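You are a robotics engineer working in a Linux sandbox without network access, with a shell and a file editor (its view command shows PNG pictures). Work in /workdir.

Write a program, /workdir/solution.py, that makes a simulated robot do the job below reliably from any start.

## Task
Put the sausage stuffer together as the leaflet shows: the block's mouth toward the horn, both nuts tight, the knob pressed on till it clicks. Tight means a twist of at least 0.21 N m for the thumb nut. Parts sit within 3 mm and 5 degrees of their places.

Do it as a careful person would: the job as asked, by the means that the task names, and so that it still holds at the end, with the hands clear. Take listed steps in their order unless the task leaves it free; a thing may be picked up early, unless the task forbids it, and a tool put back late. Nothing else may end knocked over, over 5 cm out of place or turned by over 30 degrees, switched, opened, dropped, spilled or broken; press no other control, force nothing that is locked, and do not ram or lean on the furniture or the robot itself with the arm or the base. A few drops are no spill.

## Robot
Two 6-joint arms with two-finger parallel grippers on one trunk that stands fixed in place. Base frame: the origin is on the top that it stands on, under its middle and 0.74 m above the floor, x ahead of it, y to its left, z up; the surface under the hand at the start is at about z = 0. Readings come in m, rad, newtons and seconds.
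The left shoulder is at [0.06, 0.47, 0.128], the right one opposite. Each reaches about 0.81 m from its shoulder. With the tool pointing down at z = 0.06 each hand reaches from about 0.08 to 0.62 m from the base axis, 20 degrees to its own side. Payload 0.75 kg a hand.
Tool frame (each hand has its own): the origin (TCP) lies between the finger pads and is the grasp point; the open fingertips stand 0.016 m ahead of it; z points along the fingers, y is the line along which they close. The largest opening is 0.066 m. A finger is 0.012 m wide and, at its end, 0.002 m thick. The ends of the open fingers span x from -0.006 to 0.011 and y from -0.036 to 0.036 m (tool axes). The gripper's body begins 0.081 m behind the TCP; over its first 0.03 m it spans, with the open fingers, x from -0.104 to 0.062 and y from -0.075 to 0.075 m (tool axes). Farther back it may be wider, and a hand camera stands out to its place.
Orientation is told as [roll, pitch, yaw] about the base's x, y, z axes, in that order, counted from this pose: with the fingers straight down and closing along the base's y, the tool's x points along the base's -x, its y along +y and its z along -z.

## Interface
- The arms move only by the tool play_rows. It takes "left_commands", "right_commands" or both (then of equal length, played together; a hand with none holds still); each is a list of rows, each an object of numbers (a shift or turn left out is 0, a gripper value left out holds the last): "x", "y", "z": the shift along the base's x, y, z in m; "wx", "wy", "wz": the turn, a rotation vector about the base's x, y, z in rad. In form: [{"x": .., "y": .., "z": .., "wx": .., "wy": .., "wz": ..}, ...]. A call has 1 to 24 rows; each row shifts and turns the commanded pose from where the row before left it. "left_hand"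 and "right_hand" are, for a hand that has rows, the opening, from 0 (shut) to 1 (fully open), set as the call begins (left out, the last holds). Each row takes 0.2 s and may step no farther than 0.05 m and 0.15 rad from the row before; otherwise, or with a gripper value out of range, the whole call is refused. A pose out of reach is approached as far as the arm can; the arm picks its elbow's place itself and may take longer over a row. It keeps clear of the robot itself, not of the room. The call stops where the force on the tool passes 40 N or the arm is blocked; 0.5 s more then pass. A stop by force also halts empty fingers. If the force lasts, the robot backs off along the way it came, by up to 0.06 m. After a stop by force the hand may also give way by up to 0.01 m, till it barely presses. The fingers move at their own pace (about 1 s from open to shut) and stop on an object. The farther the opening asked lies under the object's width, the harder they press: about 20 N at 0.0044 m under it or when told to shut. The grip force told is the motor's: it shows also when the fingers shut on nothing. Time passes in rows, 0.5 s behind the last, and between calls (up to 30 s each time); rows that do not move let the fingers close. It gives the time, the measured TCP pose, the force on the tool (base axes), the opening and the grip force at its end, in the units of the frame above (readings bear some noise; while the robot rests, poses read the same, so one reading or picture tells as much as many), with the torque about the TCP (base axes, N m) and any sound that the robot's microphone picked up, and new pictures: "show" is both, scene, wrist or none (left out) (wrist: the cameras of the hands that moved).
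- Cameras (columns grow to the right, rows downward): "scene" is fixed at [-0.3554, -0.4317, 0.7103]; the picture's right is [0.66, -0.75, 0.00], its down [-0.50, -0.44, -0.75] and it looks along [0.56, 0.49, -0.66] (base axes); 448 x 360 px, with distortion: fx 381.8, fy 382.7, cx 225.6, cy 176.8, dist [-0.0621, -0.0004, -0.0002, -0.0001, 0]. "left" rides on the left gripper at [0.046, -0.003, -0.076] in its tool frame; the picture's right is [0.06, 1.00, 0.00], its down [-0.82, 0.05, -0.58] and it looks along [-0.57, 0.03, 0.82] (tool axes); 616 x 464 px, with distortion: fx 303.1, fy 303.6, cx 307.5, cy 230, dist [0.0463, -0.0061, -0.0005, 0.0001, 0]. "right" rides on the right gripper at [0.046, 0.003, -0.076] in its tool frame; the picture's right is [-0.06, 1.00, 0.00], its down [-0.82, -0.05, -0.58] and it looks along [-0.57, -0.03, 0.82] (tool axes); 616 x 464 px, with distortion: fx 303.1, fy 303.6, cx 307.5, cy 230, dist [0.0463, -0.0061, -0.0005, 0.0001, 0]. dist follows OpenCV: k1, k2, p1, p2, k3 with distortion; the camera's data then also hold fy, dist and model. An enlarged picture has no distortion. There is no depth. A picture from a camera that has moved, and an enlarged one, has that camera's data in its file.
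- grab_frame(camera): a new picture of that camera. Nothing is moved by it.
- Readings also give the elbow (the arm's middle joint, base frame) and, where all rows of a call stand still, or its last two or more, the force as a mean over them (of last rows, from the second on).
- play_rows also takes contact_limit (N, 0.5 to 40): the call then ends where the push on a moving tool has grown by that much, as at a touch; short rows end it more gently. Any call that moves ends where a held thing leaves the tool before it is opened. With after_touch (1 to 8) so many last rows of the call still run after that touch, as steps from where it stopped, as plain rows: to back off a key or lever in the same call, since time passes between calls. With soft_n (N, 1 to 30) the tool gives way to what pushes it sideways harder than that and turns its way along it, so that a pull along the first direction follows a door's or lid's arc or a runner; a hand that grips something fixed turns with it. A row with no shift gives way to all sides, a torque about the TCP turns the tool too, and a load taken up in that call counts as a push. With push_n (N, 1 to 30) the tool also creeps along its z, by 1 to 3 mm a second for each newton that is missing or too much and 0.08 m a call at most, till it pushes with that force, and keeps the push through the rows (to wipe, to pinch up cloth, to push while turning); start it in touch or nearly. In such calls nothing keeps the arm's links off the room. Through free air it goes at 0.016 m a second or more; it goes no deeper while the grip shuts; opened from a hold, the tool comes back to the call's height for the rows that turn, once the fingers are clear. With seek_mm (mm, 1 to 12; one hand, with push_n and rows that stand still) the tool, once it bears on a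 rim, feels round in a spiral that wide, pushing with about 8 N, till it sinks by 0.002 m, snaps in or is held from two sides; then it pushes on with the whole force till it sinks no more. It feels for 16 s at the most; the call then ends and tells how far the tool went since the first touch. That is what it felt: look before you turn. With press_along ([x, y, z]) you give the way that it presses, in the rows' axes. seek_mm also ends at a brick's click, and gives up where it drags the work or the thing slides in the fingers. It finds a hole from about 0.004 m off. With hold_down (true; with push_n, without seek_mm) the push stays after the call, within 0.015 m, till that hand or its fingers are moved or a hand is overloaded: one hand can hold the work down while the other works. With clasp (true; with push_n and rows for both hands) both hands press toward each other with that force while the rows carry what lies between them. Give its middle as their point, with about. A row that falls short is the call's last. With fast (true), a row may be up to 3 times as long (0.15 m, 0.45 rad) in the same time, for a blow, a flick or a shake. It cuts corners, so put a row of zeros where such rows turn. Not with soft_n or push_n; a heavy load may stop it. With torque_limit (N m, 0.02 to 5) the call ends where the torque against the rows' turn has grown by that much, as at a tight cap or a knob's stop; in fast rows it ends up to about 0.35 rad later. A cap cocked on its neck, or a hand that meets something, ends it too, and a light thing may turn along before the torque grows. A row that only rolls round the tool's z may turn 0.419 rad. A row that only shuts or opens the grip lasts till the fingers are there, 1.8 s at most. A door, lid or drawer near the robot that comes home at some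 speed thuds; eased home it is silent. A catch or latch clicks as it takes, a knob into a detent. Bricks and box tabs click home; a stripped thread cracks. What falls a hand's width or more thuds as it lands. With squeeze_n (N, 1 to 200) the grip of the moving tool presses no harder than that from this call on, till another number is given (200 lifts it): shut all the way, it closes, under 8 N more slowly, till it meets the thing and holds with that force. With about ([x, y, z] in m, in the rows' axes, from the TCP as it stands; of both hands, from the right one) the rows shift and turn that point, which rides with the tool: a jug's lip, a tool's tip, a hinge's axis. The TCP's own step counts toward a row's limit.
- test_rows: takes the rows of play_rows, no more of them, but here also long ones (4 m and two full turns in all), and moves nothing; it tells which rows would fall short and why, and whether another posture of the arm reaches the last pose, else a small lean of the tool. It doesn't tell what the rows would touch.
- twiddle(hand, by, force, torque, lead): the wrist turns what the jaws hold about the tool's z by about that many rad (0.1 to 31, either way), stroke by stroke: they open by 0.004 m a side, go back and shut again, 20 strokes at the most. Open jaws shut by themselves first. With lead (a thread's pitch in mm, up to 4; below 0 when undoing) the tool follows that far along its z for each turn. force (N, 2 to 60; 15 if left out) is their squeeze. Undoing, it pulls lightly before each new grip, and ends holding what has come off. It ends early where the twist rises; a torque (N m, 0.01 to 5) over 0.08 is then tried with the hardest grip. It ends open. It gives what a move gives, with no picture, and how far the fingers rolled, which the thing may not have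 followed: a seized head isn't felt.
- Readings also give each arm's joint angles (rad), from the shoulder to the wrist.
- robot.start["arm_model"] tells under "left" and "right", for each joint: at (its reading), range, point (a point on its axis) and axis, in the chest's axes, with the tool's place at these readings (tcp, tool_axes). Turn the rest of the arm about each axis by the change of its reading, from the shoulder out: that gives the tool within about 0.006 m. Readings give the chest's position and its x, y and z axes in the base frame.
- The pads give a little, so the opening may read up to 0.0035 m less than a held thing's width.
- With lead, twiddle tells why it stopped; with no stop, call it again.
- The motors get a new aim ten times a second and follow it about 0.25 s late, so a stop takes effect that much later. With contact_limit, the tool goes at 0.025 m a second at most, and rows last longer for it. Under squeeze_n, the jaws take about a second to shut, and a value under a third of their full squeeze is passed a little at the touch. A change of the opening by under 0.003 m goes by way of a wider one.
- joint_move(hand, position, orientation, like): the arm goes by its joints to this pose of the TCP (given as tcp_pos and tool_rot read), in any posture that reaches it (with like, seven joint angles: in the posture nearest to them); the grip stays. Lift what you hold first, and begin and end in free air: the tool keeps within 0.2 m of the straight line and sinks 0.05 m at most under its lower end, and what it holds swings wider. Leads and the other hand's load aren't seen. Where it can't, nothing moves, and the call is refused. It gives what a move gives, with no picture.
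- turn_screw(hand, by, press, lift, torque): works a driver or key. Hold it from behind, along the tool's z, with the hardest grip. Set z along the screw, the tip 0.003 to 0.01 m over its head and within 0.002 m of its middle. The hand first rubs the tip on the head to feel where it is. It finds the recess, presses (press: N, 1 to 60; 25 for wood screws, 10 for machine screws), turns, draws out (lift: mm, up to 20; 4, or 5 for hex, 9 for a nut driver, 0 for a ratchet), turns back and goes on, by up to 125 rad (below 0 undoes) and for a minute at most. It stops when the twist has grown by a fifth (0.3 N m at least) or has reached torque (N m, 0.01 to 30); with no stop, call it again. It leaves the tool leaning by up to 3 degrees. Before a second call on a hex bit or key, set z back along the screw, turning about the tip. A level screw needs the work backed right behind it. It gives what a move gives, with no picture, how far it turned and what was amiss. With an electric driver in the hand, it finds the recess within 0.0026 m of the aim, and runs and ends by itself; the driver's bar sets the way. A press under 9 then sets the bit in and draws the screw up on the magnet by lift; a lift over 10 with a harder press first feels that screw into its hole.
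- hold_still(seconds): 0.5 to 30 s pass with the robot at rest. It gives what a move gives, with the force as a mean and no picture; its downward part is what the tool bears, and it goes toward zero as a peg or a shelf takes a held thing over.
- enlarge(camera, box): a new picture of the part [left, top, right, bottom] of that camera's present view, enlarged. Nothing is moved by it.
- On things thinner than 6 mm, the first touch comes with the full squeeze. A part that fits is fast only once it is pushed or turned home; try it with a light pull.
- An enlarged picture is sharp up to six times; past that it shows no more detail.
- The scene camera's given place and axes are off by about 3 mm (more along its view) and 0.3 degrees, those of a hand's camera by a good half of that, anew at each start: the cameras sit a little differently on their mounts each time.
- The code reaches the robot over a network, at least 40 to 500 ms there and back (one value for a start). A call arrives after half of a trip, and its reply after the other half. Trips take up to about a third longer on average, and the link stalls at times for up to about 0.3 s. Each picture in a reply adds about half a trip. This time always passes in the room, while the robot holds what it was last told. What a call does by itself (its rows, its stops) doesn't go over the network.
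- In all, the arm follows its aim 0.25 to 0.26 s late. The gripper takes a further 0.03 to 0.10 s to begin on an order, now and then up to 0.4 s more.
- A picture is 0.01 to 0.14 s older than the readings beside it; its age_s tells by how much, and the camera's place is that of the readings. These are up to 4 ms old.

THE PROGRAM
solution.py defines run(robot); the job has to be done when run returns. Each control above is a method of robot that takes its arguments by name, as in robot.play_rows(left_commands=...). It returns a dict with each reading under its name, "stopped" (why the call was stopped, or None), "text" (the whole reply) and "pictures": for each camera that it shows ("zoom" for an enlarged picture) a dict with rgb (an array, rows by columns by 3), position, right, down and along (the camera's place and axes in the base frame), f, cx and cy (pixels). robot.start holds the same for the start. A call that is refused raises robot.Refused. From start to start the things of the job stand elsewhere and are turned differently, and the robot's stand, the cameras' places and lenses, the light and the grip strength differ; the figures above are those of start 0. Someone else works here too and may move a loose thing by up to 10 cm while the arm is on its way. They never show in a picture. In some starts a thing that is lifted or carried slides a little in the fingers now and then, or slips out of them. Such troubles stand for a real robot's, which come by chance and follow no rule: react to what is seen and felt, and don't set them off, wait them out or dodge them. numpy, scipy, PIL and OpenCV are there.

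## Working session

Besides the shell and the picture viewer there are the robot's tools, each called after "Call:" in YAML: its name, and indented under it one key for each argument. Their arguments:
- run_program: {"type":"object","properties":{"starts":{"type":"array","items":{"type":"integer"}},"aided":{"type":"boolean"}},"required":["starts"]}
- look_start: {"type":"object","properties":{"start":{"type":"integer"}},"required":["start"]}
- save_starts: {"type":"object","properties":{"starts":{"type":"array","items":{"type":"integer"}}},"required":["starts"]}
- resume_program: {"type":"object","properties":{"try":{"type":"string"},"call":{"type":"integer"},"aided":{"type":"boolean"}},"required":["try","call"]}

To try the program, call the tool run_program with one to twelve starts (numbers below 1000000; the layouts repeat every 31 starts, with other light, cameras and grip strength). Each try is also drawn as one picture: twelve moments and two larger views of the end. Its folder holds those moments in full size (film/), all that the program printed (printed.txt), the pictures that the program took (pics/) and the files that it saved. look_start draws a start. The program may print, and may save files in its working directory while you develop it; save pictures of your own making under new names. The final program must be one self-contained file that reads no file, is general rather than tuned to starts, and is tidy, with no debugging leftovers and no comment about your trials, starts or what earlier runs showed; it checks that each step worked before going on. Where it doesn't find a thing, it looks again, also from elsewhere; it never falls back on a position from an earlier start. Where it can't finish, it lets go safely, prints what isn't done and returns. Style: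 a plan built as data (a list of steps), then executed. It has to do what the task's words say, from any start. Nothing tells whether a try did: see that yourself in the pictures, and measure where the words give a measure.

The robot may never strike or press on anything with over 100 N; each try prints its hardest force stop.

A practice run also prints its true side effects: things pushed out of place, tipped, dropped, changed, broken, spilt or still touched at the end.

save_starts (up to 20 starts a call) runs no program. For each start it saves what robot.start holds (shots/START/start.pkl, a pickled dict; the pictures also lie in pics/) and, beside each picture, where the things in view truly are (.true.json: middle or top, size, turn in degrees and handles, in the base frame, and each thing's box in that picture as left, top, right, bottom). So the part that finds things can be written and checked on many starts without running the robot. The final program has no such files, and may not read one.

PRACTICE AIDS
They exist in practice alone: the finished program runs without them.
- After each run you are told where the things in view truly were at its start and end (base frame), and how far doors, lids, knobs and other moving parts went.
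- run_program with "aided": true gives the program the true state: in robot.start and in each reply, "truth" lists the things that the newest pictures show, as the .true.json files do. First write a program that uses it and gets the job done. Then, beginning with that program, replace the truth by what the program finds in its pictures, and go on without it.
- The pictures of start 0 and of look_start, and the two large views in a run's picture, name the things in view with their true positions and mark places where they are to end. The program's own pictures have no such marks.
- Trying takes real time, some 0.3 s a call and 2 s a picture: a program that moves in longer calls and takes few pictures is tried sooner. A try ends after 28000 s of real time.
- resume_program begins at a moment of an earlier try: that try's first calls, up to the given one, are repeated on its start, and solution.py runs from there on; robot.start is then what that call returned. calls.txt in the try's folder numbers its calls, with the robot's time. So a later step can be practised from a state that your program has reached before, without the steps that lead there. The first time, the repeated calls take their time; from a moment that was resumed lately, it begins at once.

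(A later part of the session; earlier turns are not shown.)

```bash
cd /workdir && cat src/h_room.py
```

```text
from g_search import *
# ---------------------------------------------------------------------------------------------
# Free space: clearance, routes, grasps and viewpoints
# ---------------------------------------------------------------------------------------------


class Trouble(Exception):
    """Something did not go as it should."""


class NoRoom(Trouble):
    """A move could not be planned, and nothing has moved."""


class Room:
    """The free space of one hand with a given opening and with whatever it holds."""
    GUARD = 8

    def __init__(self, world, hand, opening=None, floor=None, ignore=None):
        self.world, self.hand, self.chain = world, hand, world.chains[hand]
        held, other = world.held(hand), OTHER[hand]
        opening = world.width[hand] if opening is None else opening
        floor = world.floor if floor is None else floor
        points = [PALM.skin] + [FINGERS[side].skin + side * opening / 2 * Y for side in (-1, 1)]
        if held:
            points.append(apply(inverse(world.pose(hand)) @ world.pose(held), world.things[held].shape.skin))
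        points = np.vstack(points)
        cell = np.unique(points // 30, axis=0, return_inverse=True)[1].ravel()
        sizes = np.bincount(cell)
        self.clusters = np.array([np.resize(points[cell == i], (sizes.max(), 3)) for i in range(len(sizes))])
        self.centres = self.clusters.mean(1)
        self.radii = norm(self.clusters - self.centres[:, None]).max(1)
        bodies = [body for body in world.bodies() if body[0] not in (held, ignore)]
        bodies += [(None, TRUNK, np.eye(4)), (None, TABLE, pose(floor * Z))]
        bodies += world.limbs(other) + world.fingers(other)
        self.obstacles = [(shape, inverse(T), self.GUARD * (name == other)) for name, shape, T in bodies]

    def distances(self, poses, obstacles, limit):
        _, joints, _ = self.chain.links(self.chain.solve(poses))
        along = np.linspace(0, 1, 10)[:, None]
        forearm = joints[:, [2]] * (1 - along) + joints[:, [4]] * along
        centres = np.hstack([apply(poses, self.centres), forearm])
        gaps = np.full((len(poses), len(obstacles)), float(limit))
        for column, (shape, to_own, margin) in zip(gaps.T, obstacles):
            rough = shape.distance(apply(to_own, centres.reshape(-1, 3))).reshape(len(poses), -1) - margin
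            np.minimum(column, rough[:, len(self.radii):].min(1) - LIMB_RADIUS, out=column)
            row, cluster = np.nonzero(rough[:, :len(self.radii)] - self.radii < limit)
            if len(row):
                fine = shape.distance(apply(to_own @ poses[row], self.clusters[cluster]).reshape(-1, 3)) - margin
                np.minimum.at(column, row, fine.reshape(len(row), -1).min(1))
            if len(row) and len(shape.pins):
                balls = apply(inverse(to_own @ poses), shape.pins[:, :3]).reshape(-1, 3)
                fine = PALM.distance(balls).reshape(len(poses), -1) - shape.pins[:, 3]
                np.minimum(column, fine.min(1), out=column)
        return gaps

    def gaps(self, poses, limit):
        """For each tool pose (rows) the gap to each obstacle, up to a limit. The robot guards a
        margin around its own body, going by its readings and not by the true pose."""
        read = self.chain.forward(self.world.angles_for(self.hand, poses))
        return np.hstack([self.distances(poses, self.obstacles, limit),
                          self.distances(read, [(TRUNK, np.eye(4), self.GUARD)], limit)])

    def cost(self, poses, wanted=12):
        """What speaks against each tool pose: narrow gaps, joints near their ends, a twisted wrist."""
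        flat = poses.reshape(-1, 4, 4)
        q = self.world.angles_for(self.hand, flat)
        margin, cost = self.chain.margin(q), np.full(len(flat), np.inf)
        able = (margin > .04) & (flat[:, 2, 2] < 0)
        if able.any():
            gaps = self.gaps(flat[able], wanted)
            cost[able] = (20 * (1 - gaps / wanted) ** 2 + 2.5 * np.maximum(6 - gaps, 0) ** 2).sum(1)
        cost += 100 * np.maximum(.25 - margin, 0) ** 2 + .1 * np.abs(q[:, [3, 5]]).sum(1)
        return cost.reshape(poses.shape[:-2])

    def path(self, start, end, vias=()):
        """Closely spaced tool poses by way of some points. The tool turns between the first and
        the last of these, keeping what it holds upright as far as the wrist can bend."""
        corners = np.array([start[:3, 3], *vias, end[:3, 3]])
        first, last = self.chain.solve(start), self.chain.solve(end)
        legs = norm(np.diff(corners, axis=0)) + .01
        turning = np.r_[0, legs[1:-1], 0] if len(vias) else legs
        turning = turning / turning.sum()
        marks = np.r_[0, np.cumsum(np.hypot(legs, 130 * np.abs(last - first)[3:].max() * turning))]
        at = spaced(0, marks[-1], 9)
        share = np.interp(at, marks, np.r_[0, np.cumsum(turning)])[:, None]
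        poses = self.chain.forward(first + share * (last - first))
        up = start[2, :3] + share * (end[2, :3] - start[2, :3])
        poses = pose(turn=swing(dot(poses[:, :3, :3], up[:, None]), Z)) @ poses
        poses[:, :3, 3] = np.transpose([np.interp(at, marks, column) for column in corners.T])
        for _ in range(4):
            q = self.chain.solve(poses)
            q[:, 4] -= .55 * np.maximum(q[:, 4] - max(self.chain.limits[4, 1] - .15, first[4], last[4]), 0)
            poses[:, :3, :3] = self.chain.forward(q)[:, :3, :3]
        return poses

    def route(self, end, wanted=22):
        """A short path with room to spare from where the tool is, and the least gap at each pose."""
        start, rng = self.world.pose(self.hand), np.random.default_rng(0)
        a, b = start[:3, 3], end[:3, 3]
        options = [[]]
        for _ in range(400):
            top = max(a[2], b[2]) + 220 * rng.uniform() ** 2
            near, far = (p + (top - p[2]) * min(1, rng.uniform(0, 1.4)) * Z for p in (a, b))
            middle = near + rng.uniform(.2, .8) * (far - near) + 90 * rng.uniform() * rng.normal(size=3)
            options.append([near, np.r_[middle[:2], top], far])
        lengths = [norm(np.diff([a, *vias, b], axis=0)).sum() for vias in options]
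        least = np.minimum(self.gaps(np.array([start, end]), 7).min(0) - 1.5, 5)
        best, found, patience = np.inf, None, np.inf
        for i in np.argsort(lengths):
            if lengths[i] > best - 60 or patience < 0:
                break
            poses = self.path(start, end, options[i])
            q = self.world.angles_for(self.hand, poses)
            margin = self.chain.margin(q)
            if margin.min() < min(.02, margin[0] - .01) or np.abs(np.diff(q, axis=0)).max() > 1:
                continue
            patience -= 1
            if (self.gaps(poses[::4], 5) < least).any():
                continue
            gaps = self.gaps(poses, wanted)
            cost = lengths[i] + 100 * ((1 - gaps / wanted) ** 2).sum()
            if cost < best and (gaps >= least).all():
                best, found, patience = cost, (poses, gaps.min(1)), 40
        if found is None:
            raise NoRoom(f'the {self.hand} hand has no free way')
        return found

    def viewpoint(self, target, distance, azimuth, slope, roll):
        """A free tool pose whose camera sees the target from about the given place. The azimuth is
        that of the line of sight, the slope is counted from straight down."""
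        changes = np.array(list(itertools.product((0, 1, 2, 3), (0, 1, -1, 2, -2), (0, 1, -1, 2, -2),
                                                  (0, 1, -1, 2, -2, 4, -4))))
        distances, azimuths, slopes, rolls = ([distance, azimuth, slope, roll] + changes * [25, .25, .15, .4]).T
        poses = (pose(target) @ turned(Z, azimuths) @ turned(Y, np.pi - slopes) @ turned(Z, rolls)
                 @ pose(np.outer(-distances, Z), SIGHT * Y) @ pose(-self.world.mounts[self.hand][:3, 3]))
        cost = 3 * self.cost(poses, 22) + dot(changes, changes)
        if cost.min() > 100:
            raise NoRoom(f'the {self.hand} hand has no place to look from')
        return poses[cost.argmin()]


# The angle between the tool's axis and the line of sight that passes clear of the open fingers.
SIGHT = 18 * DEG
# The point of the tool that bears on a held thing.
PAD = np.array([3, 0, 10])


class Grip(NamedTuple):
    """How a kind of thing may be held: its width there, the opening before, points of the thing
    for the pads, and in degrees the tool's greatest tilt and its headings. The spare points and
    tilt are for tight places."""
    width: float
    opening: float
    points: list
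    tilt: int = 45
    headings: tuple = (0,)
    spare_points: list = []
    spare_tilt: int = 150


GRIPS = dict(base=Grip(36, 52, [(0, -33, 36)], 0, (90, 270)),
             block=Grip(46, 63, [(0, y, z) for z in (19, 25) for y in (0, -8, 8)], 50, (90, 270), [(0, 0, 11)]),
             horn=Grip(17, 36, [(0, -33, -1)], 30, (90, 270), [(0, y, -1) for y in (-23, -44, -74)]),
             barrel=Grip(3, 24, [(0, 36.6, 87)], 10, (0, 180), spare_tilt=30),
             plunger=Grip(12, 38, [(0, 0, z) for z in (100, 120, 140)], spare_points=[(0, 0, 75)]),
             lid=Grip(31.2, 52, [(0, 0, 21)]),
             sleeve=Grip(17.7, 38, [(0, 0, 50)], 55, spare_points=[(0, 0, 33)]),
             bar=Grip(33.6, 52, [(0, 0, z) for z in (7, 9)], spare_points=[(x, 0, 8) for x in (-44, -22, 22, 44)]),
             bush=Grip(29.8, 48, [(0, 0, z) for z in (20, 13)]),
             nut=Grip(31.4, 50, [(0, 0, z) for z in (13, 8)]),
             knob=Grip(43.7, 62, [(0, 0, 28)]))


class Grasp(NamedTuple):
    """The tool's pose on a thing, the opening before, the index of the goal chosen and the thing's
    turn there. If the thing is only to be put down elsewhere, spot is its pose there."""
    tool: np.ndarray
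    opening: float
    goal: int
    spin: float
    spot: np.ndarray = None


def backed(T, distance):
    return T @ pose(-distance * Z)


def floor_under(shape, T):
    return np.clip(lowest(shape, T), 0, BOARD)


def hold_styles(kind, tight):
    """The tool's poses on a kind of thing. In a tight place it may be taken from any side."""
    grip = GRIPS[kind]
    tilts = range(-grip.spare_tilt, grip.spare_tilt + 1, 10) if tight else range(-grip.tilt, grip.tilt + 1, 5)
    styles = itertools.product(grip.points + tight * grip.spare_points, grip.headings, tilts)
    tools = np.array([pose(point, heading * DEG * Z) @ DOWN @ turned(Y, tilt * DEG) @ pose(-PAD)
                      for point, heading, tilt in styles])
    return np.vstack([tools, turned(Z, np.pi / 2) @ tools]) if tight and kind == 'block' else tools


def choose_grasps(world, hand, name, T, goals, top, tight, tried):
    """The cost and the best goals and turns of the hold with most room, both at the thing's pose T
    and on the way down from the height top to a goal. Holds like those already tried are shunned."""
    shape, grip = world.things[name].shape, GRIPS[kind_of(name)]
    spins = np.arange(0, 359 * DEG, shape.period or 15 * DEG)
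    tools = turned(Z, spins) @ hold_styles(kind_of(name), tight)[:, None]
    opening = grip.width + 9 if tight else grip.opening
    room = Room(world, hand, opening, floor_under(shape, T) - 3 * tight)
    taken = T @ tools
    taking = room.cost(taken) + room.cost(backed(taken, 40)) + 8 * (1 + taken[..., 2, 2])
    for old in tried:
        taking += 40 * np.exp(-(((taken - old) / [.4, .4, .4, 20]) ** 2).sum((-2, -1)))
    promising = taking.min(1) < min(taking.min() + 80, 150)
    if not promising.any():
        return np.inf, []
    tools, taking = tools[promising], taking[promising]
    room = Room(world, hand, grip.width + 10, BOARD - 3 * tight, name)
    put, heights = goals[:, None, None] @ tools, top - goals[:, None, None, 2, 3]
    putting = sum(room.cost(lifted(put, share * heights)) for share in (0, .6, 1)) + room.cost(backed(put, 35))
    putting += 8 * (1 + put[..., 2, 2]) + .3 * (heights.max() - heights)
    total = taking.min(1) + putting.min((0, 2))
    style = total.argmin()
    best = taking[style].argmin()
    change = world.angles_for(hand, put[:, style]) - world.angles_for(hand, T @ tools[style, best])
    costs = putting[:, style] + .3 * np.abs(change).sum(-1)
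    return total[style], [Grasp(tools[style, best], opening, goal, spins[spin] - spins[best])
                          for (goal, spin), cost in sorted(np.ndenumerate(costs), key=lambda item: item[1])[:8]
                          if cost < costs.min() + 40]
```

```bash
cd /workdir && cat src/a_geometry.py src/f_world.py
```

```text
"""Put the sausage stuffer together as its leaflet shows.

The parts are found and measured by matching their outlines to the cameras' pictures, which also
tell how far the soft arms truly are from their readings. PLAN, near the end, lists the steps;
run() does them in turn, checks each one, and tries again where a part has moved or fallen.
"""
import contextlib
import functools
import itertools
from typing import NamedTuple

import cv2
import numpy as np
from scipy.ndimage import gaussian_filter1d
from scipy.spatial import ConvexHull
from scipy.spatial.transform import Rotation

# ---------------------------------------------------------------------------------------------
# Poses (4 x 4 matrices or stacks of them; lengths are in mm throughout, angles in rad)
# ---------------------------------------------------------------------------------------------

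DEG = np.pi / 180
X, Y, Z = np.eye(3)


def norm(v):
    return np.linalg.norm(v, axis=-1)


def unit(v):
    return v / (norm(v)[..., None] + 1e-12)


def dot(a, b):
    return np.einsum('...i,...i->...', a, b)


def wrap(angle, period=2 * np.pi):
    return (angle + period / 2) % period - period / 2


def pose(position=(0, 0, 0), turn=(0, 0, 0)):
    stack = np.shape(turn)[:-1]
    T = np.zeros(np.broadcast_shapes(np.shape(position)[:-1], stack) + (4, 4))
    T[..., :3, :3] = Rotation.from_rotvec(np.reshape(turn, (-1, 3))).as_matrix().reshape(stack + (3, 3))
    T[..., :3, 3], T[..., 3, 3] = position, 1
    return T


def turned(axis, angle):
    return pose(turn=np.multiply.outer(angle, axis))


def lifted(T, height):
    return pose(np.multiply.outer(height, Z)) @ T


def swing(start, end):
    """The smallest turn that takes one direction to another."""
    axis = np.cross(start, end)
    return unit(axis) * np.arctan2(norm(axis), dot(start, end))[..., None]


def inverse(T):
    return np.linalg.inv(T)


def apply(T, points):
    shift = T[:3, 3] if T.ndim == 2 else T[..., None, :3, 3]
    return np.asarray(points, float) @ np.swapaxes(T[..., :3, :3], -1, -2) + shift


def difference(A, B):
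    """Shift and turn, in base axes, that take pose B to pose A."""
    return np.r_[A[:3, 3] - B[:3, 3], Rotation.from_matrix(A[:3, :3] @ B[:3, :3].T).as_rotvec()]


def moved(T, step):
    """Pose T after a shift and a turn about its own origin, both in base axes."""
    out = pose(turn=step[..., 3:]) @ T
    out[..., :3, 3] = T[..., :3, 3] + step[..., :3]
    return out


def bearing(v):
    return np.arctan2(v[..., 1], v[..., 0])


def twists(T):
    """Base-frame twists (columns) of small shifts along and turns about the axes of T."""
    R = T[:3, :3]
    return np.block([[R, np.cross(T[:3, 3], R.T).T], [np.zeros((3, 3)), R]])
from c_parts import *
from d_picture import *
from e_chain import *
# ---------------------------------------------------------------------------------------------
# What is known: one Kalman filter over the cameras, the arms' errors and the things' poses
# ---------------------------------------------------------------------------------------------

HANDS = ('left', 'right')
OTHER = dict(left='right', right='left')


def spread(flat, up, tilt, yaw):
    """Standard deviations of a pose, from mm and degrees."""
    return np.array([flat, flat, up, tilt * DEG, tilt * DEG, yaw * DEG])


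def small_pose(values):
    return pose(values[..., :3], values[..., 3:])


def narrow(judge, count):
    """Random search, from coarse to fine, for six numbers of about unit size; gives their score too."""
    rng, best = np.random.default_rng(0), np.zeros((1, 6))
    for scale, share, keep in ((1, 1, 60), (.25, .5, 30), (.1, .3, 10), (.04, .15, 5), (.015, .1, 1)):
        draws = best[rng.integers(len(best), size=int(share * count))]
        draws = draws + scale * rng.uniform(.3, 1.4, (len(draws), 1)) * rng.normal(size=draws.shape)
        draws[:len(best)], draws[-1] = best, 0
        score = judge(draws, scale) - .003 * dot(draws, draws)
        best = draws[np.argsort(-score)[:keep]]
    return best[0], float(score.max())


class Fit(NamedTuple):
    """The share of a thing's outline that lies on edges, and the number of samples along it."""
    share: float = 0.
    size: float = 0.


def share_of(pictures, names, unseen=0.):
    """The mean fit of some things in some pictures; unseen stands in where there is little to see."""
    fits = np.array([Fit(unseen, 3)] + [picture.fits.get(name, Fit()) for picture in pictures for name in names])
    return np.average(fits[:, 0], weights=np.minimum(fits[:, 1], 60))


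class Thing:
    def __init__(self, name):
        self.name, self.kind = name, kind_of(name)
        self.shape = SHAPES[self.kind]
        self.parent, self.anchor, self.least_width = None, np.eye(4), 0.


class Outline:
    """The visible edge samples of some bodies in one picture, as parallel arrays."""

    def __init__(self, **columns):
        self.__dict__ = columns

    def __getitem__(self, which):
        return Outline(**{key: column[which] for key, column in vars(self).items()})

    def __len__(self):
        return len(self.owner)

    def thinned(self, count):
        """At most count samples, evenly spread over the outline's length in the picture."""
        marks = (np.arange(count) + .5) / count * self.weight.sum()
        return self[np.unique(np.searchsorted(np.cumsum(self.weight), marks))] if len(self) else self


class World:
    ARM_ERRORS = dict(offset=[.05, .03, .03, .07, .05, .06], gain=[.005] * 6,
                      sag=[0, .002, .004, .002, .004, 0], foot=spread(5, 4, .5, .5),
                      mount=spread(1.5, 2.8, .17, .17), play=[.0008, .0007, .0008, .0015, .0015, .002])

    def __init__(self, start):
        self.x, self.P, self.slots, self.things = np.zeros(0), np.zeros((0, 0)), {}, {}
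        self.reset('scene', np.array([4, 4, 8, .006, .006, .006]))
        self.chains = {hand: Chain(start, hand) for hand in HANDS}
        self.scene = Picture('scene', start['pictures']['scene']).told
        self.mounts, self.q, self.width, self.seen_at = {}, {}, {}, {}
        for hand in HANDS:
            self.mounts[hand] = (inverse(read_pose(start, hand))
                                 @ Picture(hand, start['pictures'][hand]).told)
            for key, sigma in self.ARM_ERRORS.items():
                self.reset((hand, key), np.array(sigma))
        self.floor, self.missing, self.fallen = HIGH, {}, set()
        self.note(start)

    # The state

    def reset(self, key, sigma):
        if key not in self.slots:
            self.slots[key] = slice(len(self.x), len(self.x) + 6)
            self.x, self.P = np.pad(self.x, (0, 6)), np.pad(self.P, (0, 6))
        self.fade(key, 0, sigma)

    def fade(self, key, kept, sigma):
        slot = self.slots[key]
        self.x[slot] *= kept
        self.P[slot] *= kept
        self.P[:, slot] *= kept
        self.P[slot, slot] += np.diag(np.square(sigma))

    def value(self, *key):
        return self.x[self.slots[key if len(key) > 1 else key[0]]]

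    def put(self, name, T, sigma, parent=None, camera=None):
        """Say where a thing is and what it moves with: a hand, a thing or nothing. It stays as
        doubtful as it was, or as the camera that newly saw it on the table, and by sigma more."""
        if name not in self.slots:
            self.reset(name, np.zeros(6))
        thing, slot = self.things.setdefault(name, Thing(name)), self.slots[name]
        here = inverse(twists(pose(T[:3, 3])))
        doubt = np.diag([1, 1, 0, 0, 0, 1]) @ here @ self.camera_sway(camera) if camera else here @ self.sway(name)
        thing.parent, thing.anchor, self.x[slot] = parent, inverse(self.pose(parent)) @ T, 0
        A = self.freedom(name) @ (doubt - here @ self.sway(parent))
        self.P[slot] = A @ self.P
        self.P[:, slot] = self.P @ A.T
        self.loosen(name, sigma)

    def lose(self, name, fallen=False):
        self.missing[name] = self.middle(name)
        self.fallen |= {name} if fallen else set()
        del self.things[name]

    def freedom(self, name):
        """Takes a shift and a turn from base axes to a thing's own, less the turn that doesn't show."""
        own, spindle = np.kron(np.eye(2), self.pose(name)[:3, :3].T), self.things[name].shape.spindle
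        return own if spindle is None else np.diag(np.r_[1, 1, 1, 1 - spindle]) @ own

    def loosen(self, name, sigma, pivot=None):
        """Allow that a thing has shifted, and turned about a pivot, by about sigma in base axes."""
        lever = np.zeros(3) if pivot is None else pivot - self.pose(name)[:3, 3]
        root = self.freedom(name) @ twists(pose(lever)) * sigma
        self.P[self.slots[name], self.slots[name]] += root @ root.T

    def note(self, reading):
        for hand in HANDS:
            self.q[hand] = self.chains[hand].solve(read_pose(reading, hand))
            self.width[hand] = 1000 * reading[hand + '_grip_width']

    # True poses, and how they vary with the state

    def load(self, hand, q):
        """Rough torque of the arm's weight on each joint, in N m."""
        T, points, axes = self.chains[hand].links(q)
        shoulder, elbow, wrist = (points[..., [i], :] for i in (1, 2, 4))
        masses = ((1, .8, (shoulder + 2 * elbow) / 3), (2, .75, .4 * elbow + .6 * wrist),
                  (5, .8, apply(T, [(-10, 0, -105)])))
        return sum(.00981 * mass * (np.arange(6) <= link) * np.cross(at - points, axes)[..., 2]
                   for link, mass, at in masses)

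    def true_angles(self, hand, q):
        return (q + self.value(hand, 'offset') + self.value(hand, 'play')
                + self.value(hand, 'gain') * q + self.value(hand, 'sag') * self.load(hand, q))

    def tool(self, hand, q):
        return (small_pose(self.value(hand, 'foot'))
                @ self.chains[hand].forward(self.true_angles(hand, q)))

    def angles_for(self, hand, T):
        """The readings of the joints that truly bring the tool to T."""
        true = self.chains[hand].solve(inverse(small_pose(self.value(hand, 'foot'))) @ T)
        q = true - self.value(hand, 'offset')
        for _ in range(2):
            q = q + true - self.true_angles(hand, q)
        return q

    def pose(self, name):
        if name is None:
            return np.eye(4)
        if name in HANDS:
            return self.tool(name, self.q[name])
        thing = self.things[name]
        return self.pose(thing.parent) @ thing.anchor @ small_pose(self.value(name))

    def middle(self, name):
        return apply(self.pose(name), self.things[name].shape.middle)

    def sway(self, name):
        """The base-frame twist of a hand or thing for a change of each state."""
        J = np.zeros((6, len(self.x)))
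        if name in HANDS:
            q = self.q[name]
            joints = self.chains[name].twists(self.true_angles(name, q))
            for key, factor in (('offset', 1), ('play', 1), ('gain', q), ('sag', self.load(name, q))):
                J[:, self.slots[name, key]] = joints * factor
            J[:, self.slots[name, 'foot']] = np.eye(6)
        elif name is not None:
            J = self.sway(self.things[name].parent)
            J[:, self.slots[name]] = twists(self.pose(name))
        return J

    def mount(self, hand):
        return self.mounts[hand] @ small_pose(self.value(hand, 'mount'))

    def camera(self, camera):
        if camera in HANDS:
            return self.pose(camera) @ self.mount(camera)
        return self.scene @ small_pose(self.value('scene'))

    def camera_sway(self, camera):
        J = self.sway(camera if camera in HANDS else None)
        J[:, self.slots[(camera, 'mount') if camera in HANDS else 'scene']] = twists(self.camera(camera))
        return J

    # What a camera should see

    def fingers(self, hand):
        T = self.pose(hand)
        return [(hand, FINGERS[side], T @ pose(side * self.width[hand] / 2 * Y)) for side in (-1, 1)]

    def limbs(self, hand):
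        _, points, _ = self.chains[hand].links(self.true_angles(hand, self.q[hand]))
        out = [(hand, PALM, self.pose(hand))]
        for start, end in ((points[1], points[2]), (points[2], points[4])):
            out.append((hand, LIMB, pose(start, swing(Z, end - start))))
        return out

    def bodies(self, names=None):
        return [(name, self.things[name].shape, self.pose(name))
                for name in (self.things if names is None else names)]

    def screens(self, camera):
        """The parts of the robot that may hide things from a camera."""
        out = [(None, TRUNK, np.eye(4))]
        for hand in HANDS:
            out += self.fingers(hand) + (self.limbs(hand) if hand != camera else [])
        return out

    def outline(self, picture, bodies, screens, clip=True):
        C = self.camera(picture.camera)
        eye, pieces = C[:3, 3], []
        for name, shape, T in bodies:
            index, points, outward, tone = shape.outline(apply(inverse(T), eye))
            pieces.append((np.full(len(index), name, object), apply(T, points), outward @ T[:3, :3].T,
                           shape.samples[index, 3:6] @ T[:3, :3].T, shape.samples[index, 13], tone))
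        owner, point, outward, tangent, length, tone = map(np.concatenate, zip(*pieces))
        local = apply(inverse(C), point)
        pixel = picture.project(local)
        along, out = (10 * (picture.project(local + .1 * way @ C[:3, :3]) - pixel)
                      for way in (tangent, outward))
        normal = unit(along[:, ::-1] * [1, -1])
        normal *= np.sign(dot(normal, out))[:, None]
        seen = Outline(owner=owner, point=point, local=local, pixel=pixel, normal=normal, tone=tone,
                       weight=np.minimum(1, np.linalg.norm(along, axis=1) * length / 4))
        if clip:
            seen = seen[picture.inside(pixel, 5) & (local[:, 2] > 20)]
        for name, shape, T in screens:
            own = seen.owner == name
            slack = np.where(own, 4, -2) if name in (None, *HANDS) else np.where(own, .25, -.6)
            seen = seen[~shape.hides(apply(inverse(T), eye), apply(inverse(T), seen.point), slack)]
        return seen

    def slopes(self, picture, seen):
        """How far each sample moves along its normal in the picture for a change of each state."""
        pull = np.stack([100 * dot(picture.project(seen.local + .01 * axis) - seen.pixel, seen.normal)
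                         for axis in np.eye(3)], axis=1) @ self.camera(picture.camera)[:3, :3].T
        lever = np.hstack([pull, np.cross(seen.point, pull)])
        H = -lever @ self.camera_sway(picture.camera)
        for name in set(seen.owner):
            H[seen.owner == name] += lever[seen.owner == name] @ self.sway(name)
        return H

    # Learning from a picture

    def admit(self, picture):
        """Take a hand's joint angles from its picture; its play renews as it travels."""
        hand = picture.camera
        if hand in HANDS:
            q = self.chains[hand].solve(picture.told @ inverse(self.mounts[hand]))
            kept = .9 * np.exp(-np.linalg.norm(q - self.seen_at.get(hand, q)) / .5)
            self.fade((hand, 'play'), kept, np.sqrt(1 - kept ** 2) * np.array(self.ARM_ERRORS['play']))
            self.q[hand] = self.seen_at[hand] = q

    def correct(self, prior, H, residual, weight):
        """One Gauss-Newton step from the prior state; gives the covariance that goes with it."""
        information = H.T @ (H * weight[:, None])
        after = np.linalg.solve(np.eye(len(prior)) + self.P @ information, self.P)
        self.x = prior + after @ (H.T @ (weight * (residual + H @ (self.x - prior))))
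        return (after + after.T) / 2

    def match(self, picture, names, shrink, reach):
        """Pair the outlines with the picture's edges. Gives slopes, offsets and weights for a fit."""
        hand = picture.camera
        empty = hand in HANDS and self.width[hand] > 25 and not self.held(hand)
        bodies = self.bodies(names) + (self.fingers(hand) if empty else [])
        seen = self.outline(picture, bodies, self.screens(hand) + self.bodies()) if bodies else []
        if len(seen) == 0:
            return np.zeros((0, len(self.x))), np.zeros(0), np.zeros(0)
        H = self.slopes(picture, seen)
        noise = np.hypot(.6, .2 * picture.focal[0] / seen.local[:, 2])
        doubt = np.minimum(3 * np.sqrt(np.abs(dot(H @ self.P, H))), reach * noise)
        span = np.maximum(shrink * doubt, 3 * noise)
        offsets, strengths = picture.edges(seen.pixel, seen.normal, seen.tone, span)
        best = np.argmax(strengths * np.exp(-1.4 * (offsets / span[:, None]) ** 2), axis=1)
        offset, strength = (a[np.arange(len(best)), best] for a in (offsets, strengths))
        trust = seen.weight * strength / (1 + (offset / (.4 * span)) ** 2) ** 2
        hit = seen.weight * np.minimum(1, 2 * strength) * np.exp(-.5 * (offset / (1.3 * noise)) ** 4)
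        for name in set(seen.owner):
            own = seen.owner == name
            size = seen.weight[own].sum()
            trust[own] /= 1 + trust[own].sum() / 40
            picture.fits[name] = Fit(hit[own].sum() / size, size)
        return H, offset, trust / (.6 * span) ** 2

    def align(self, pictures, names, reach=14):
        """Fit the state to the things named for each picture; gives the covariance after the fit."""
        prior = self.x.copy()
        for shrink in (1, .75, .5, .3, .15, 0):
            matches = [self.match(picture, some, shrink, reach) for picture, some in zip(pictures, names)]
            after = self.correct(prior, *map(np.concatenate, zip(*matches)))
        return after

    def observe(self, pictures):
        """Learn from pictures, leaving out the things that they don't show where expected. A hand
        whose whole picture fits poorly is allowed more play."""
        prior = self.x.copy()
        names = [name for name in self.things if name != 'leaflet']
        after = self.align(pictures, [names] * len(pictures))
        for picture in pictures:
            if picture.camera in HANDS and share_of([picture], names, unseen=1) < .45:
                self.x = prior.copy()
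                self.fade((picture.camera, 'play'), 1, 4 * np.array(self.ARM_ERRORS['play']))
                after = self.align(pictures, [names] * len(pictures))
        shown = [[name for name in names if name in picture.fits] for picture in pictures]
        good = [[name for name in some if picture.fits[name].share > .35]
                for picture, some in zip(pictures, shown)]
        if good != shown:
            self.x = prior
            after = self.align(pictures, good)
        self.P = after

    def held(self, hand):
        return next((name for name, thing in self.things.items() if thing.parent == hand), None)

    def relate(self, camera, name, T, sigma):
        """Take it as measured that a thing has the pose T in a camera's frame; gives the covariance."""
        prior = self.x.copy()
        for _ in range(4):
            own = self.pose(name)
            J = inverse(twists(pose(own[:3, 3]))) @ (self.sway(name) - self.camera_sway(camera))
            after = self.correct(prior, J, difference(self.camera(camera) @ T, own), sigma ** -2)
        return after

    def orient(self, picture, name):
        """Find a hand camera's pose from a thing, or from the hand's fingers, when it may be far off."""
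        def judge(draws, scale):
            pixels = picture.project(apply(inverse(moved(C, draws @ root.T)), seen.point))
            return picture.agreement(pixels, seen.normal, seen.tone, round(12 * scale ** .55, 1)).mean(1)

        bodies = self.fingers(name) if name in HANDS else self.bodies([name])
        seen = self.outline(picture, bodies, bodies).thinned(160)
        if len(seen):
            C = self.camera(picture.camera)
            J = inverse(twists(pose(C[:3, 3]))) @ (self.camera_sway(picture.camera) - self.sway(name))
            least = spread(.2, .2, .02, .02) if name in HANDS else spread(3, 3, .1, .5)
            root = np.linalg.cholesky(J @ self.P @ J.T + np.diag(least ** 2))
            found = moved(C, root @ narrow(judge, 12000)[0])
            self.relate(picture.camera, name, inverse(found) @ self.pose(name), spread(.1, .1, .02, .02))

    def seek(self, pictures, name, sigma, pivot):
        """Find a thing that may have shifted, and turned about a pivot, by some sigma; gives a score."""
        def shifted(draws):
            return moved(pose(pivot), draws * sigma) @ pose(-pivot)

        def judge(draws, scale):
            motion, scores = shifted(draws), []
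            for picture, seen in views:
                pixels = picture.project(apply(inverse(self.camera(picture.camera)) @ motion, seen.point))
                blur = .4 * sigma[:3].mean() * scale ** .55 * picture.focal[0] / seen.local[:, 2].mean()
                scores.append(picture.agreement(pixels, seen.normal, seen.tone, max(1, round(blur))))
            return np.hstack(scores).mean(1)

        views = [(picture, self.outline(picture, self.bodies([name]), self.screens(picture.camera) + self.bodies()))
                 for picture in pictures]
        views = [(picture, seen.thinned(90)) for picture, seen in views if seen.weight.sum() > 10]
        best, score = narrow(judge, 4000) if views else (None, 0.)
        if score > .3:
            T, spindle, camera = self.pose(name), self.things[name].shape.spindle, views[0][0].camera
            found = shifted(best) @ T
            if spindle is not None:
                found = moved(T, np.r_[found[:3, 3] - T[:3, 3], swing(T[:3, :3] @ spindle, found[:3, :3] @ spindle)])
            self.loosen(name, 1.5 * sigma, pivot)
            self.P = self.relate(camera, name, inverse(self.camera(camera)) @ found, spread(.5, .7, .7, .7))
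            self.loosen(name, np.minimum(sigma, spread(.6, .8, 1, 1)), pivot)
        return score
```

```bash
cd /workdir && cat src/i_arm.py src/j_cell.py
```

```text
from h_room import *
# ---------------------------------------------------------------------------------------------
# Moving an arm whose joints are soft and stick
# ---------------------------------------------------------------------------------------------

FULLY_OPEN = 66.


class Arm:
    """Friction holds a joint until its aim leads it by some slack, which grows with its load; the
    load also lets it sag. What this leaves unexplained is learnt from each move as a bias."""
    SLACK = np.array([2.5, 3.65, 6.1, 2, 2.6, 1.6]) / 1000
    DRAG = np.array([0, 1.4, .15, 0, 1.4, 0]) / 1000
    SAG = np.array([0, 2.67, 2.5, 11.9, 7, 0]) / 1000

    def __init__(self, robot, world, hand):
        self.robot, self.world, self.hand, self.chain = robot, world, hand, world.chains[hand]
        self.reply, self.heard, self.bias = robot.start, '', np.zeros(6)
        self.aim, self.aim_known = self.resting_aim(), False

    @property
    def q(self):
        return self.world.q[self.hand]

    @property
    def pose(self):
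        return self.world.pose(self.hand)

    @property
    def width(self):
        return self.world.width[self.hand]

    def call(self, control, aim, **arguments):
        """Use a control that ends at an aim; tells whether it got there without being stopped."""
        self.reply = getattr(self.robot, control)(**arguments)
        self.world.note(self.reply)
        arrived = not self.reply['stopped'] and 'out of reach' not in self.reply['text']
        self.aim = aim if arrived else self.resting_aim()
        self.aim_known &= arrived
        self.heard += str(self.reply.get('heard', ''))
        name = self.world.held(self.hand)
        if name and self.width < self.world.things[name].least_width:
            self.world.lose(name, fallen=True)
            raise Trouble(f'the {name} has slipped out of the fingers')
        return arrived

    def reset_aim(self):
        """Rows only shift the robot's aim. A small move by the joints sets it to a known pose."""
        T = lifted(self.chain.forward(self.aim), 4)
        with contextlib.suppress(self.robot.Refused):
            if self.call('joint_move', self.chain.solve(T), hand=self.hand, position=(T[:3, 3] / 1000).tolist(),
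                         orientation=Rotation.from_matrix((T @ DOWN)[:3, :3]).as_euler('xyz').tolist()):
                self.bias, self.aim_known = np.zeros(6), True

    def rows(self, aims):
        poses = self.chain.forward(np.vstack([self.aim, *aims]))
        steps = [difference(b, a) / [1000, 1000, 1000, 1, 1, 1] for a, b in zip(poses, poses[1:])]
        return {self.hand + '_commands': [dict(zip(('x', 'y', 'z', 'wx', 'wy', 'wz'), step.tolist()))
                                          for step in steps]}

    def play(self, aims, opening=None, **options):
        """Send joint aims as rows; tells whether all were played."""
        if len(aims) > 24:
            return self.play(aims[:24], opening, **options) and self.play(aims[24:], opening, **options)
        if opening is not None:
            options[self.hand + '_hand'] = min(1., opening / FULLY_OPEN)
        return self.call('play_rows', aims[-1], **self.rows(aims), **options)

    def can_reach(self, T):
        """Whether the robot would go straight to a tool pose; it keeps clear of its own body."""
        return 'short' not in self.robot.test_rows(**self.rows([self.world.angles_for(self.hand, T)]))['text']

    def lead(self, q, way):
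        """By how much the aim leads joints that come to q turning this way (-1 to 1)."""
        load = self.world.load(self.hand, q)
        return way * (self.SLACK + self.DRAG * np.abs(load)) - self.SAG * load + self.bias

    def resting_aim(self):
        return self.q + self.lead(self.q, 0)

    def expected(self, aims):
        """Where the joints come to rest after these aims if nothing is in the way."""
        q = self.q
        for aim in aims:
            q = np.clip(q, aim - self.lead(aim, 1), aim - self.lead(aim, -1))
        return q

    def learn(self, expected):
        self.bias = .9 * (self.bias + .55 * (expected - self.q))

    def grip(self, opening, **options):
        self.play([self.aim], opening, **options)

    def relax(self):
        """Stop pushing on whatever the hand touches."""
        self.play([self.resting_aim()])

    def follow(self, poses, strides, opening=None):
        """Go along closely spaced poses, by at most the stride there, in mm, for each row."""
        q = self.world.angles_for(self.hand, poses)
        steps = np.array([difference(b, a) for a, b in zip(poses, poses[1:])])
        rows = np.r_[0, np.cumsum(np.max([norm(steps[:, :3]) / strides, norm(steps[:, 3:]) / .135,
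                                          np.abs(np.diff(q, axis=0)).max(1) / .17], axis=0) + 1e-6)]
        marks = np.linspace(0, max(rows[-1] - .35, .7 * rows[-1]), int(rows[-1] + .65) + 1)
        goals = np.transpose([np.interp(np.r_[marks, rows[-1]], rows, joint) for joint in q.T])
        aims, way = [], np.zeros(6)
        for goal, step in zip(goals[1:], np.diff(goals, axis=0)):
            way = np.clip(way + step / .002, -1, 1)
            self.bias = self.bias * np.exp(-.02 - .6 * norm(step))
            aims.append(goal + self.lead(goal, way))
        aims = self.within_reach(aims + aims[-1:])
        expected = self.expected(aims)
        if not self.play(aims, opening):
            raise Trouble(f'the {self.hand} hand was stopped on its way')
        self.learn(expected)

    def within_reach(self, aims):
        """The aims, with more put between wherever a step is too long for one row."""
        out = []
        for start, end in zip([self.aim] + aims, aims):
            step = difference(*self.chain.forward(np.array([end, start])))
            out += list(np.linspace(start, end, int(max(norm(step[:3]) / 48, norm(step[3:]) / .148)) + 2)[1:])
        return out

    def travel(self, T, opening=None):
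        """Go to a tool pose by a route that keeps clear of everything."""
        poses, gaps = Room(self.world, self.hand, max(self.width, opening or 0)).route(T)
        self.follow(poses, np.clip(1.6 * np.minimum(gaps[1:], gaps[:-1]), 9, 36), opening)

    def slide(self, T, stride=14, opening=None):
        """Go straight to a tool pose nearby."""
        shares = np.linspace(0, 1, 8)[:, None]
        self.follow(moved(self.pose, shares * difference(T, self.pose)), stride, opening)

    def nudge(self, T, rows=1, free=True):
        """One small step. Unless the way is known to be free, a step that falls far short is put
        down to a touch and teaches nothing."""
        goal, step = self.world.angles_for(self.hand, T), difference(T, self.pose)[:3]
        aim = goal + self.lead(goal, np.clip((goal - self.q) / .0015, -1, 1))
        expected = self.expected([aim])
        played = self.play(self.within_reach(list(np.linspace(self.aim, aim, rows + 1)[1:])))
        if played and (free or difference(T, self.pose)[:3] @ step < .3 * step @ step):
            self.learn(expected)

    def settle(self, T, point=PAD, tolerance=.6, tries=5):
        """Nudge until a point, given in tool axes, is where it would be at the tool pose T, unless
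        something holds it far off."""
        for attempt in range(tries):
            error, turn = apply(T, point) - apply(self.pose, point), norm(difference(T, self.pose)[3:])
            there = norm(error * [1, 1, .35]) < tolerance * (1 + .15 * attempt) and turn < .012
            if there or attempt and norm(error) > 8:
                break
            self.nudge(T)

    def drag(self, way):
        """Pull ever harder till the tool has gone about this way, and relax; gives the way gone."""
        start = self.pose
        for lead in range(15, 75, 5):
            self.nudge(pose(lead * unit(way)) @ start, 2, free=False)
            if (self.pose - start)[:3, 3] @ way > way @ way or self.reply['stopped']:
                break
        self.relax()
        return (self.pose - start)[:3, 3]

    def roll(self, end, stride=.4, **options):
        """Turn the last joint alone to an angle about the tool's z; tells whether it got there."""
        aim = np.r_[self.aim[:5], self.chain.side * end]
        return self.play(np.linspace(self.aim, aim, int(norm(aim - self.aim) / stride) + 2)[1:], **options)

    def twist(self, wanted):
        """Roll on by small steps till the torque is as wanted or the fingers begin to walk off what
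        they hold. Gives the highest mean of two readings in a row."""
        start, torques = self.pose, [0, 0]
        while len(torques) < 24 and np.mean(torques[-2:]) < wanted and norm(difference(self.pose, start)[:3]) < 2:
            self.play([self.aim + np.r_[np.zeros(5), .05 * self.chain.side]] * 5)
            torques.append(-self.chain.forward(self.q)[:3, 2] @ self.reply[self.hand + '_torque'])
        return np.convolve(torques, [.5, .5]).max()
from i_arm import *
# ---------------------------------------------------------------------------------------------
# Looking about
# ---------------------------------------------------------------------------------------------

# The middle of the space that both hands reach.
AHEAD = np.array([250., 0, 80])
# Azimuth, slope and roll of a hand's camera, in degrees.
TOP_VIEWS = ((170, 25, -100), (90, 5, -130), (0, 20, -100), (-90, 30, 0), (90, 30, 0), (0, 20, 100))
SIDE_VIEWS = ((0, 40, 0), (110, 35, -60), (-110, 35, 60), (180, 30, -100), (55, 40, 0), (-55, 40, 0))


class Cell:
    """The robot, its arms and cameras, and what it knows of the table."""

    def __init__(self, robot):
        self.robot, self.world = robot, World(robot.start)
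        self.arms = {hand: Arm(robot, self.world, hand) for hand in HANDS}
        self.lenses = {camera: Picture(camera, data) for camera, data in robot.start['pictures'].items()}
        self.watching = None

    def shoot(self, camera, point=None, half=65):
        """A new picture; with a point, enlarged to show about half mm above and below it."""
        if point is None:
            data = self.robot.grab_frame(camera=camera)['pictures'][camera]
        else:
            lens, local = self.lenses[camera], apply(inverse(self.world.camera(camera)), point)
            size = lens.size * np.clip(2 * half * lens.focal[1] / max(local[2], 1) / lens.size[1], 1 / 6, .9)
            corner = np.clip(lens.project(local) - size / 2, 0, lens.size - size)
            box = np.r_[corner, corner + size].astype(int).tolist()
            data = self.robot.enlarge(camera=camera, box=box)['pictures']['zoom']
        picture = Picture(camera, data)
        self.world.admit(picture)
        return picture

    def outward(self, hand, point):
        return bearing(point - self.world.chains[hand].shoulder)

    def view(self, hand, target, distance, azimuth, slope, roll):
        """Aim a hand's camera; the angles are in degrees, with azimuth 0 away from its shoulder."""
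        side = self.world.chains[hand].side
        T = Room(self.world, hand, FULLY_OPEN).viewpoint(
            target, distance, self.outward(hand, target) + side * azimuth * DEG, slope * DEG, side * roll * DEG)
        self.watching = None
        self.arms[hand].travel(T, FULLY_OPEN)
        if not self.arms[hand].aim_known:
            self.arms[hand].reset_aim()

    def try_view(self, *view):
        try:
            self.view(*view)
        except NoRoom:
            return False
        return True

    def park(self, hand, ahead=150):
        self.watching = None
        self.arms[hand].travel(pose(self.world.chains[hand].shoulder * [1, .55, 0] + (ahead, 0, 300)) @ DOWN)

    def locate_base(self):
        """Find the base, and the leaflet as an obstacle, with the scene camera."""
        world = self.world
        for attempt in range(3):
            picture, least = self.shoot('scene', AHEAD, 350), dict(base=.53, leaflet=.62 - .06 * attempt)
            found = {kind: candidates(world, picture, kind, np.eye(4), AHEAD, 260)
                     for kind in least if kind == 'base' or kind not in world.things}
            if all(poses and poses[0][0] > least[kind] for kind, poses in found.items()):
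                for kind, poses in found.items():
                    world.put(kind, poses[0][1], spread(4, .3, .1, 2), camera='scene')
                return
            world.floor = HIGH
            for hand in HANDS:
                self.park(hand, 200 - 100 * attempt)
        raise Trouble('the base or the leaflet is not to be seen')

    def check_base(self):
        """Make sure of where the base stands, as it may have been pushed."""
        world = self.world
        for doubt in (0, 4, 2):
            picture = self.shoot('scene', apply(world.pose('base'), 90 * Z), 140)
            before = world.x.copy(), world.P.copy()
            if doubt:
                world.seek([picture], 'base', spread(doubt, .1, .05, doubt / 2), world.pose('base')[:3, 3])
            world.observe([picture])
            fit = picture.fits.get('base', Fit())
            if fit.share > .6 or fit.size < 40:
                return
            world.x, world.P = before
            if doubt == 4:
                self.locate_base()
        raise Trouble('the base is not where it was')

    def calibrate(self, hand):
        """Learn an arm's errors by looking at the base with the wrist turned in several ways."""
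        world, good = self.world, 0
        for azimuth, slope, roll in ((0, 25, -100), (0, 20, 0), (0, 25, 100), (30, 35, 50), (-30, 35, -50)):
            self.view(hand, apply(world.pose('base'), 40 * Z), 320, azimuth, slope, roll)
            self.check_base()
            picture = self.shoot(hand)
            before = world.x.copy(), world.P.copy()
            world.orient(picture, hand)
            world.orient(picture, 'base')
            world.observe([picture])
            if min(share_of([picture], [name]) for name in ('base', hand)) > .55:
                good += 1
            else:
                world.x, world.P = before
            if good == 3:
                return
        raise Trouble(f'the {hand} hand does not see the base')

    def weigh(self, picture, name, T, sigma):
        """How well a thing near the pose T fits a picture, and its best pose. Nothing is learnt."""
        world = self.world
        world.put(name, T, np.zeros(6), camera=picture.camera)
        before = world.x.copy(), world.P.copy()
        world.seek([picture], name, sigma, self.world.middle(name))
        world.align([picture], [[name]])
        result = picture.fits.pop(name, Fit()), world.pose(name)
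        world.x, world.P = before
        del world.things[name]
        return result

    def close_views(self, hand, shape, T):
        """Enlarged pictures of a shape at pose T: from where the hand is, then from other sides."""
        middle, half = apply(T, shape.middle), norm(shape.skin - shape.middle).max() + 15
        for view in (None, *SIDE_VIEWS):
            if not view or self.try_view(hand, middle, 280, *view):
                yield self.shoot(hand, middle, half)

    def identify(self, hand, name, T, fallen):
        """Check a guess from as many sides as it takes to tell which way round the thing lies, and
        from two at least if it has fallen."""
        world, kind = self.world, kind_of(name)
        shape, sigma = SHAPES[kind], spread(3, 5, 5, 5) if fallen else spread(2, .5, .4, 3)
        pictures, guesses = self.close_views(hand, shape, T), lookalikes(kind, T, fallen)
        evidence, sightings = np.zeros(len(guesses)), 0
        for picture in pictures:
            fits, guesses = map(np.array, zip(*(self.weigh(picture, name, guess, sigma) for guess in guesses)))
            evidence += 2 * (fits[:, 0] - .3) * fits[:, 1]
            best, (share, size) = guesses[evidence.argmax()], fits[evidence.argmax()]
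            shown, rivals = share > .55 and size > 30, evidence > evidence.max() - max(8, .06 * size)
            guesses, evidence, sightings = guesses[rivals], evidence[rivals], sightings + shown
            if not sightings or share < .3 and size > 60:
                break
            if shown and sightings > fallen and min(guesses[:, :3, :3] @ shape.axis @ best[:3, :3] @ shape.axis) > .7:
                world.put(name, best, sigma, camera=hand)
                world.observe([picture])
                return kind != 'block' or self.find_mouth(itertools.chain([picture], pictures))
        return False

    def find_mouth(self, pictures):
        """Look at the block till one side shows the mouth or three show none; tells whether so."""
        world, turns = self.world, turned(Z, np.arange(4) * np.pi / 2)
        for picture in pictures:
            world.seek([picture], 'block', spread(1, 1, .5, 1), world.middle('block'))
            world.observe([picture])
            signs = np.array([mouth_sign(world, picture, T) for T in world.pose('block') @ turns])
            turns = turns[signs == signs.max(initial=0)]
            if len(turns) == 1:
                world.put('block', world.pose('block') @ turns[0], np.zeros(6))
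                return True
        del world.things['block']
        return False

    def guesses(self, picture, name, centre, fallen):
        """Where a thing may be in a picture, away from the known things, the likeliest first."""
        def free(T):
            return all(np.mean(shape.distance(apply(inverse(U) @ T, SHAPES[kind].skin)) < -3 - 7 * fallen) < .03
                       and shape.distance(apply(inverse(U) @ T, SHAPES[kind].middle[None]))[0] > 1.5
                       for _, shape, U in self.world.bodies() + [(None, TRUNK, np.eye(4))])

        kind = kind_of(name)
        found = sum((candidates(self.world, picture, kind, rest, centre, 220) for rest in rests(kind, fallen)), [])
        return [T for score, T in sorted(found, key=lambda item: -item[0]) if score > .45 and free(T)][:3]

    def check_loose(self, picture, poor):
        """Count as missing the loose things whose outline is longer and fits worse than a poor fit."""
        self.world.observe([picture])
        for name, thing in list(self.world.things.items()):
            fit = picture.fits.get(name, Fit())
            if name != 'base' and not thing.parent and fit.size > poor.size and fit.share < poor.share:
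                self.world.lose(name)

    def scan(self, hand, centre, view, names, fallen):
        """Look down on a part of the table for some missing things."""
        picture = None
        for name in names:
            if picture is None or norm(self.arms[hand].pose[:3, 3] - place) > 5:
                if not self.try_view(hand, np.r_[centre[:2], 30], 300, *view):
                    return
                picture = self.shoot(hand)
                self.check_loose(picture, Fit(.3, 50))
                place = self.arms[hand].pose[:3, 3]
            if any(self.identify(hand, name, T, fallen) for T in self.guesses(picture, name, centre, fallen)):
                del self.world.missing[name]

    def nearest(self, point):
        return min(HANDS, key=lambda hand: norm(point - self.world.chains[hand].shoulder))

    def side(self, hand):
        """The middle of the table between the base and an arm."""
        return (self.world.pose('base')[:3, 3] + self.world.chains[hand].shoulder) / 2

    def find(self):
        """Look for the missing things, first where they were last, from ever more sides, and
        also elsewhere. The hands keep high until all are found."""
        self.world.floor = HIGH
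        for attempt, view in enumerate(2 * TOP_VIEWS):
            for hand in HANDS:
                names = [name for name, place in self.world.missing.items()
                         if self.nearest(place) == hand or attempt >= len(TOP_VIEWS)]
                if names:
                    centre = np.mean([self.world.missing[name] for name in names], axis=0)
                    centre = centre if attempt < len(TOP_VIEWS) else self.side(hand)
                    self.scan(hand, centre, view, names, attempt >= 2 or bool(self.world.fallen & set(names)))
        if self.world.missing:
            raise Trouble('not to be seen: ' + ', '.join(self.world.missing))
        self.world.floor = BOARD
```

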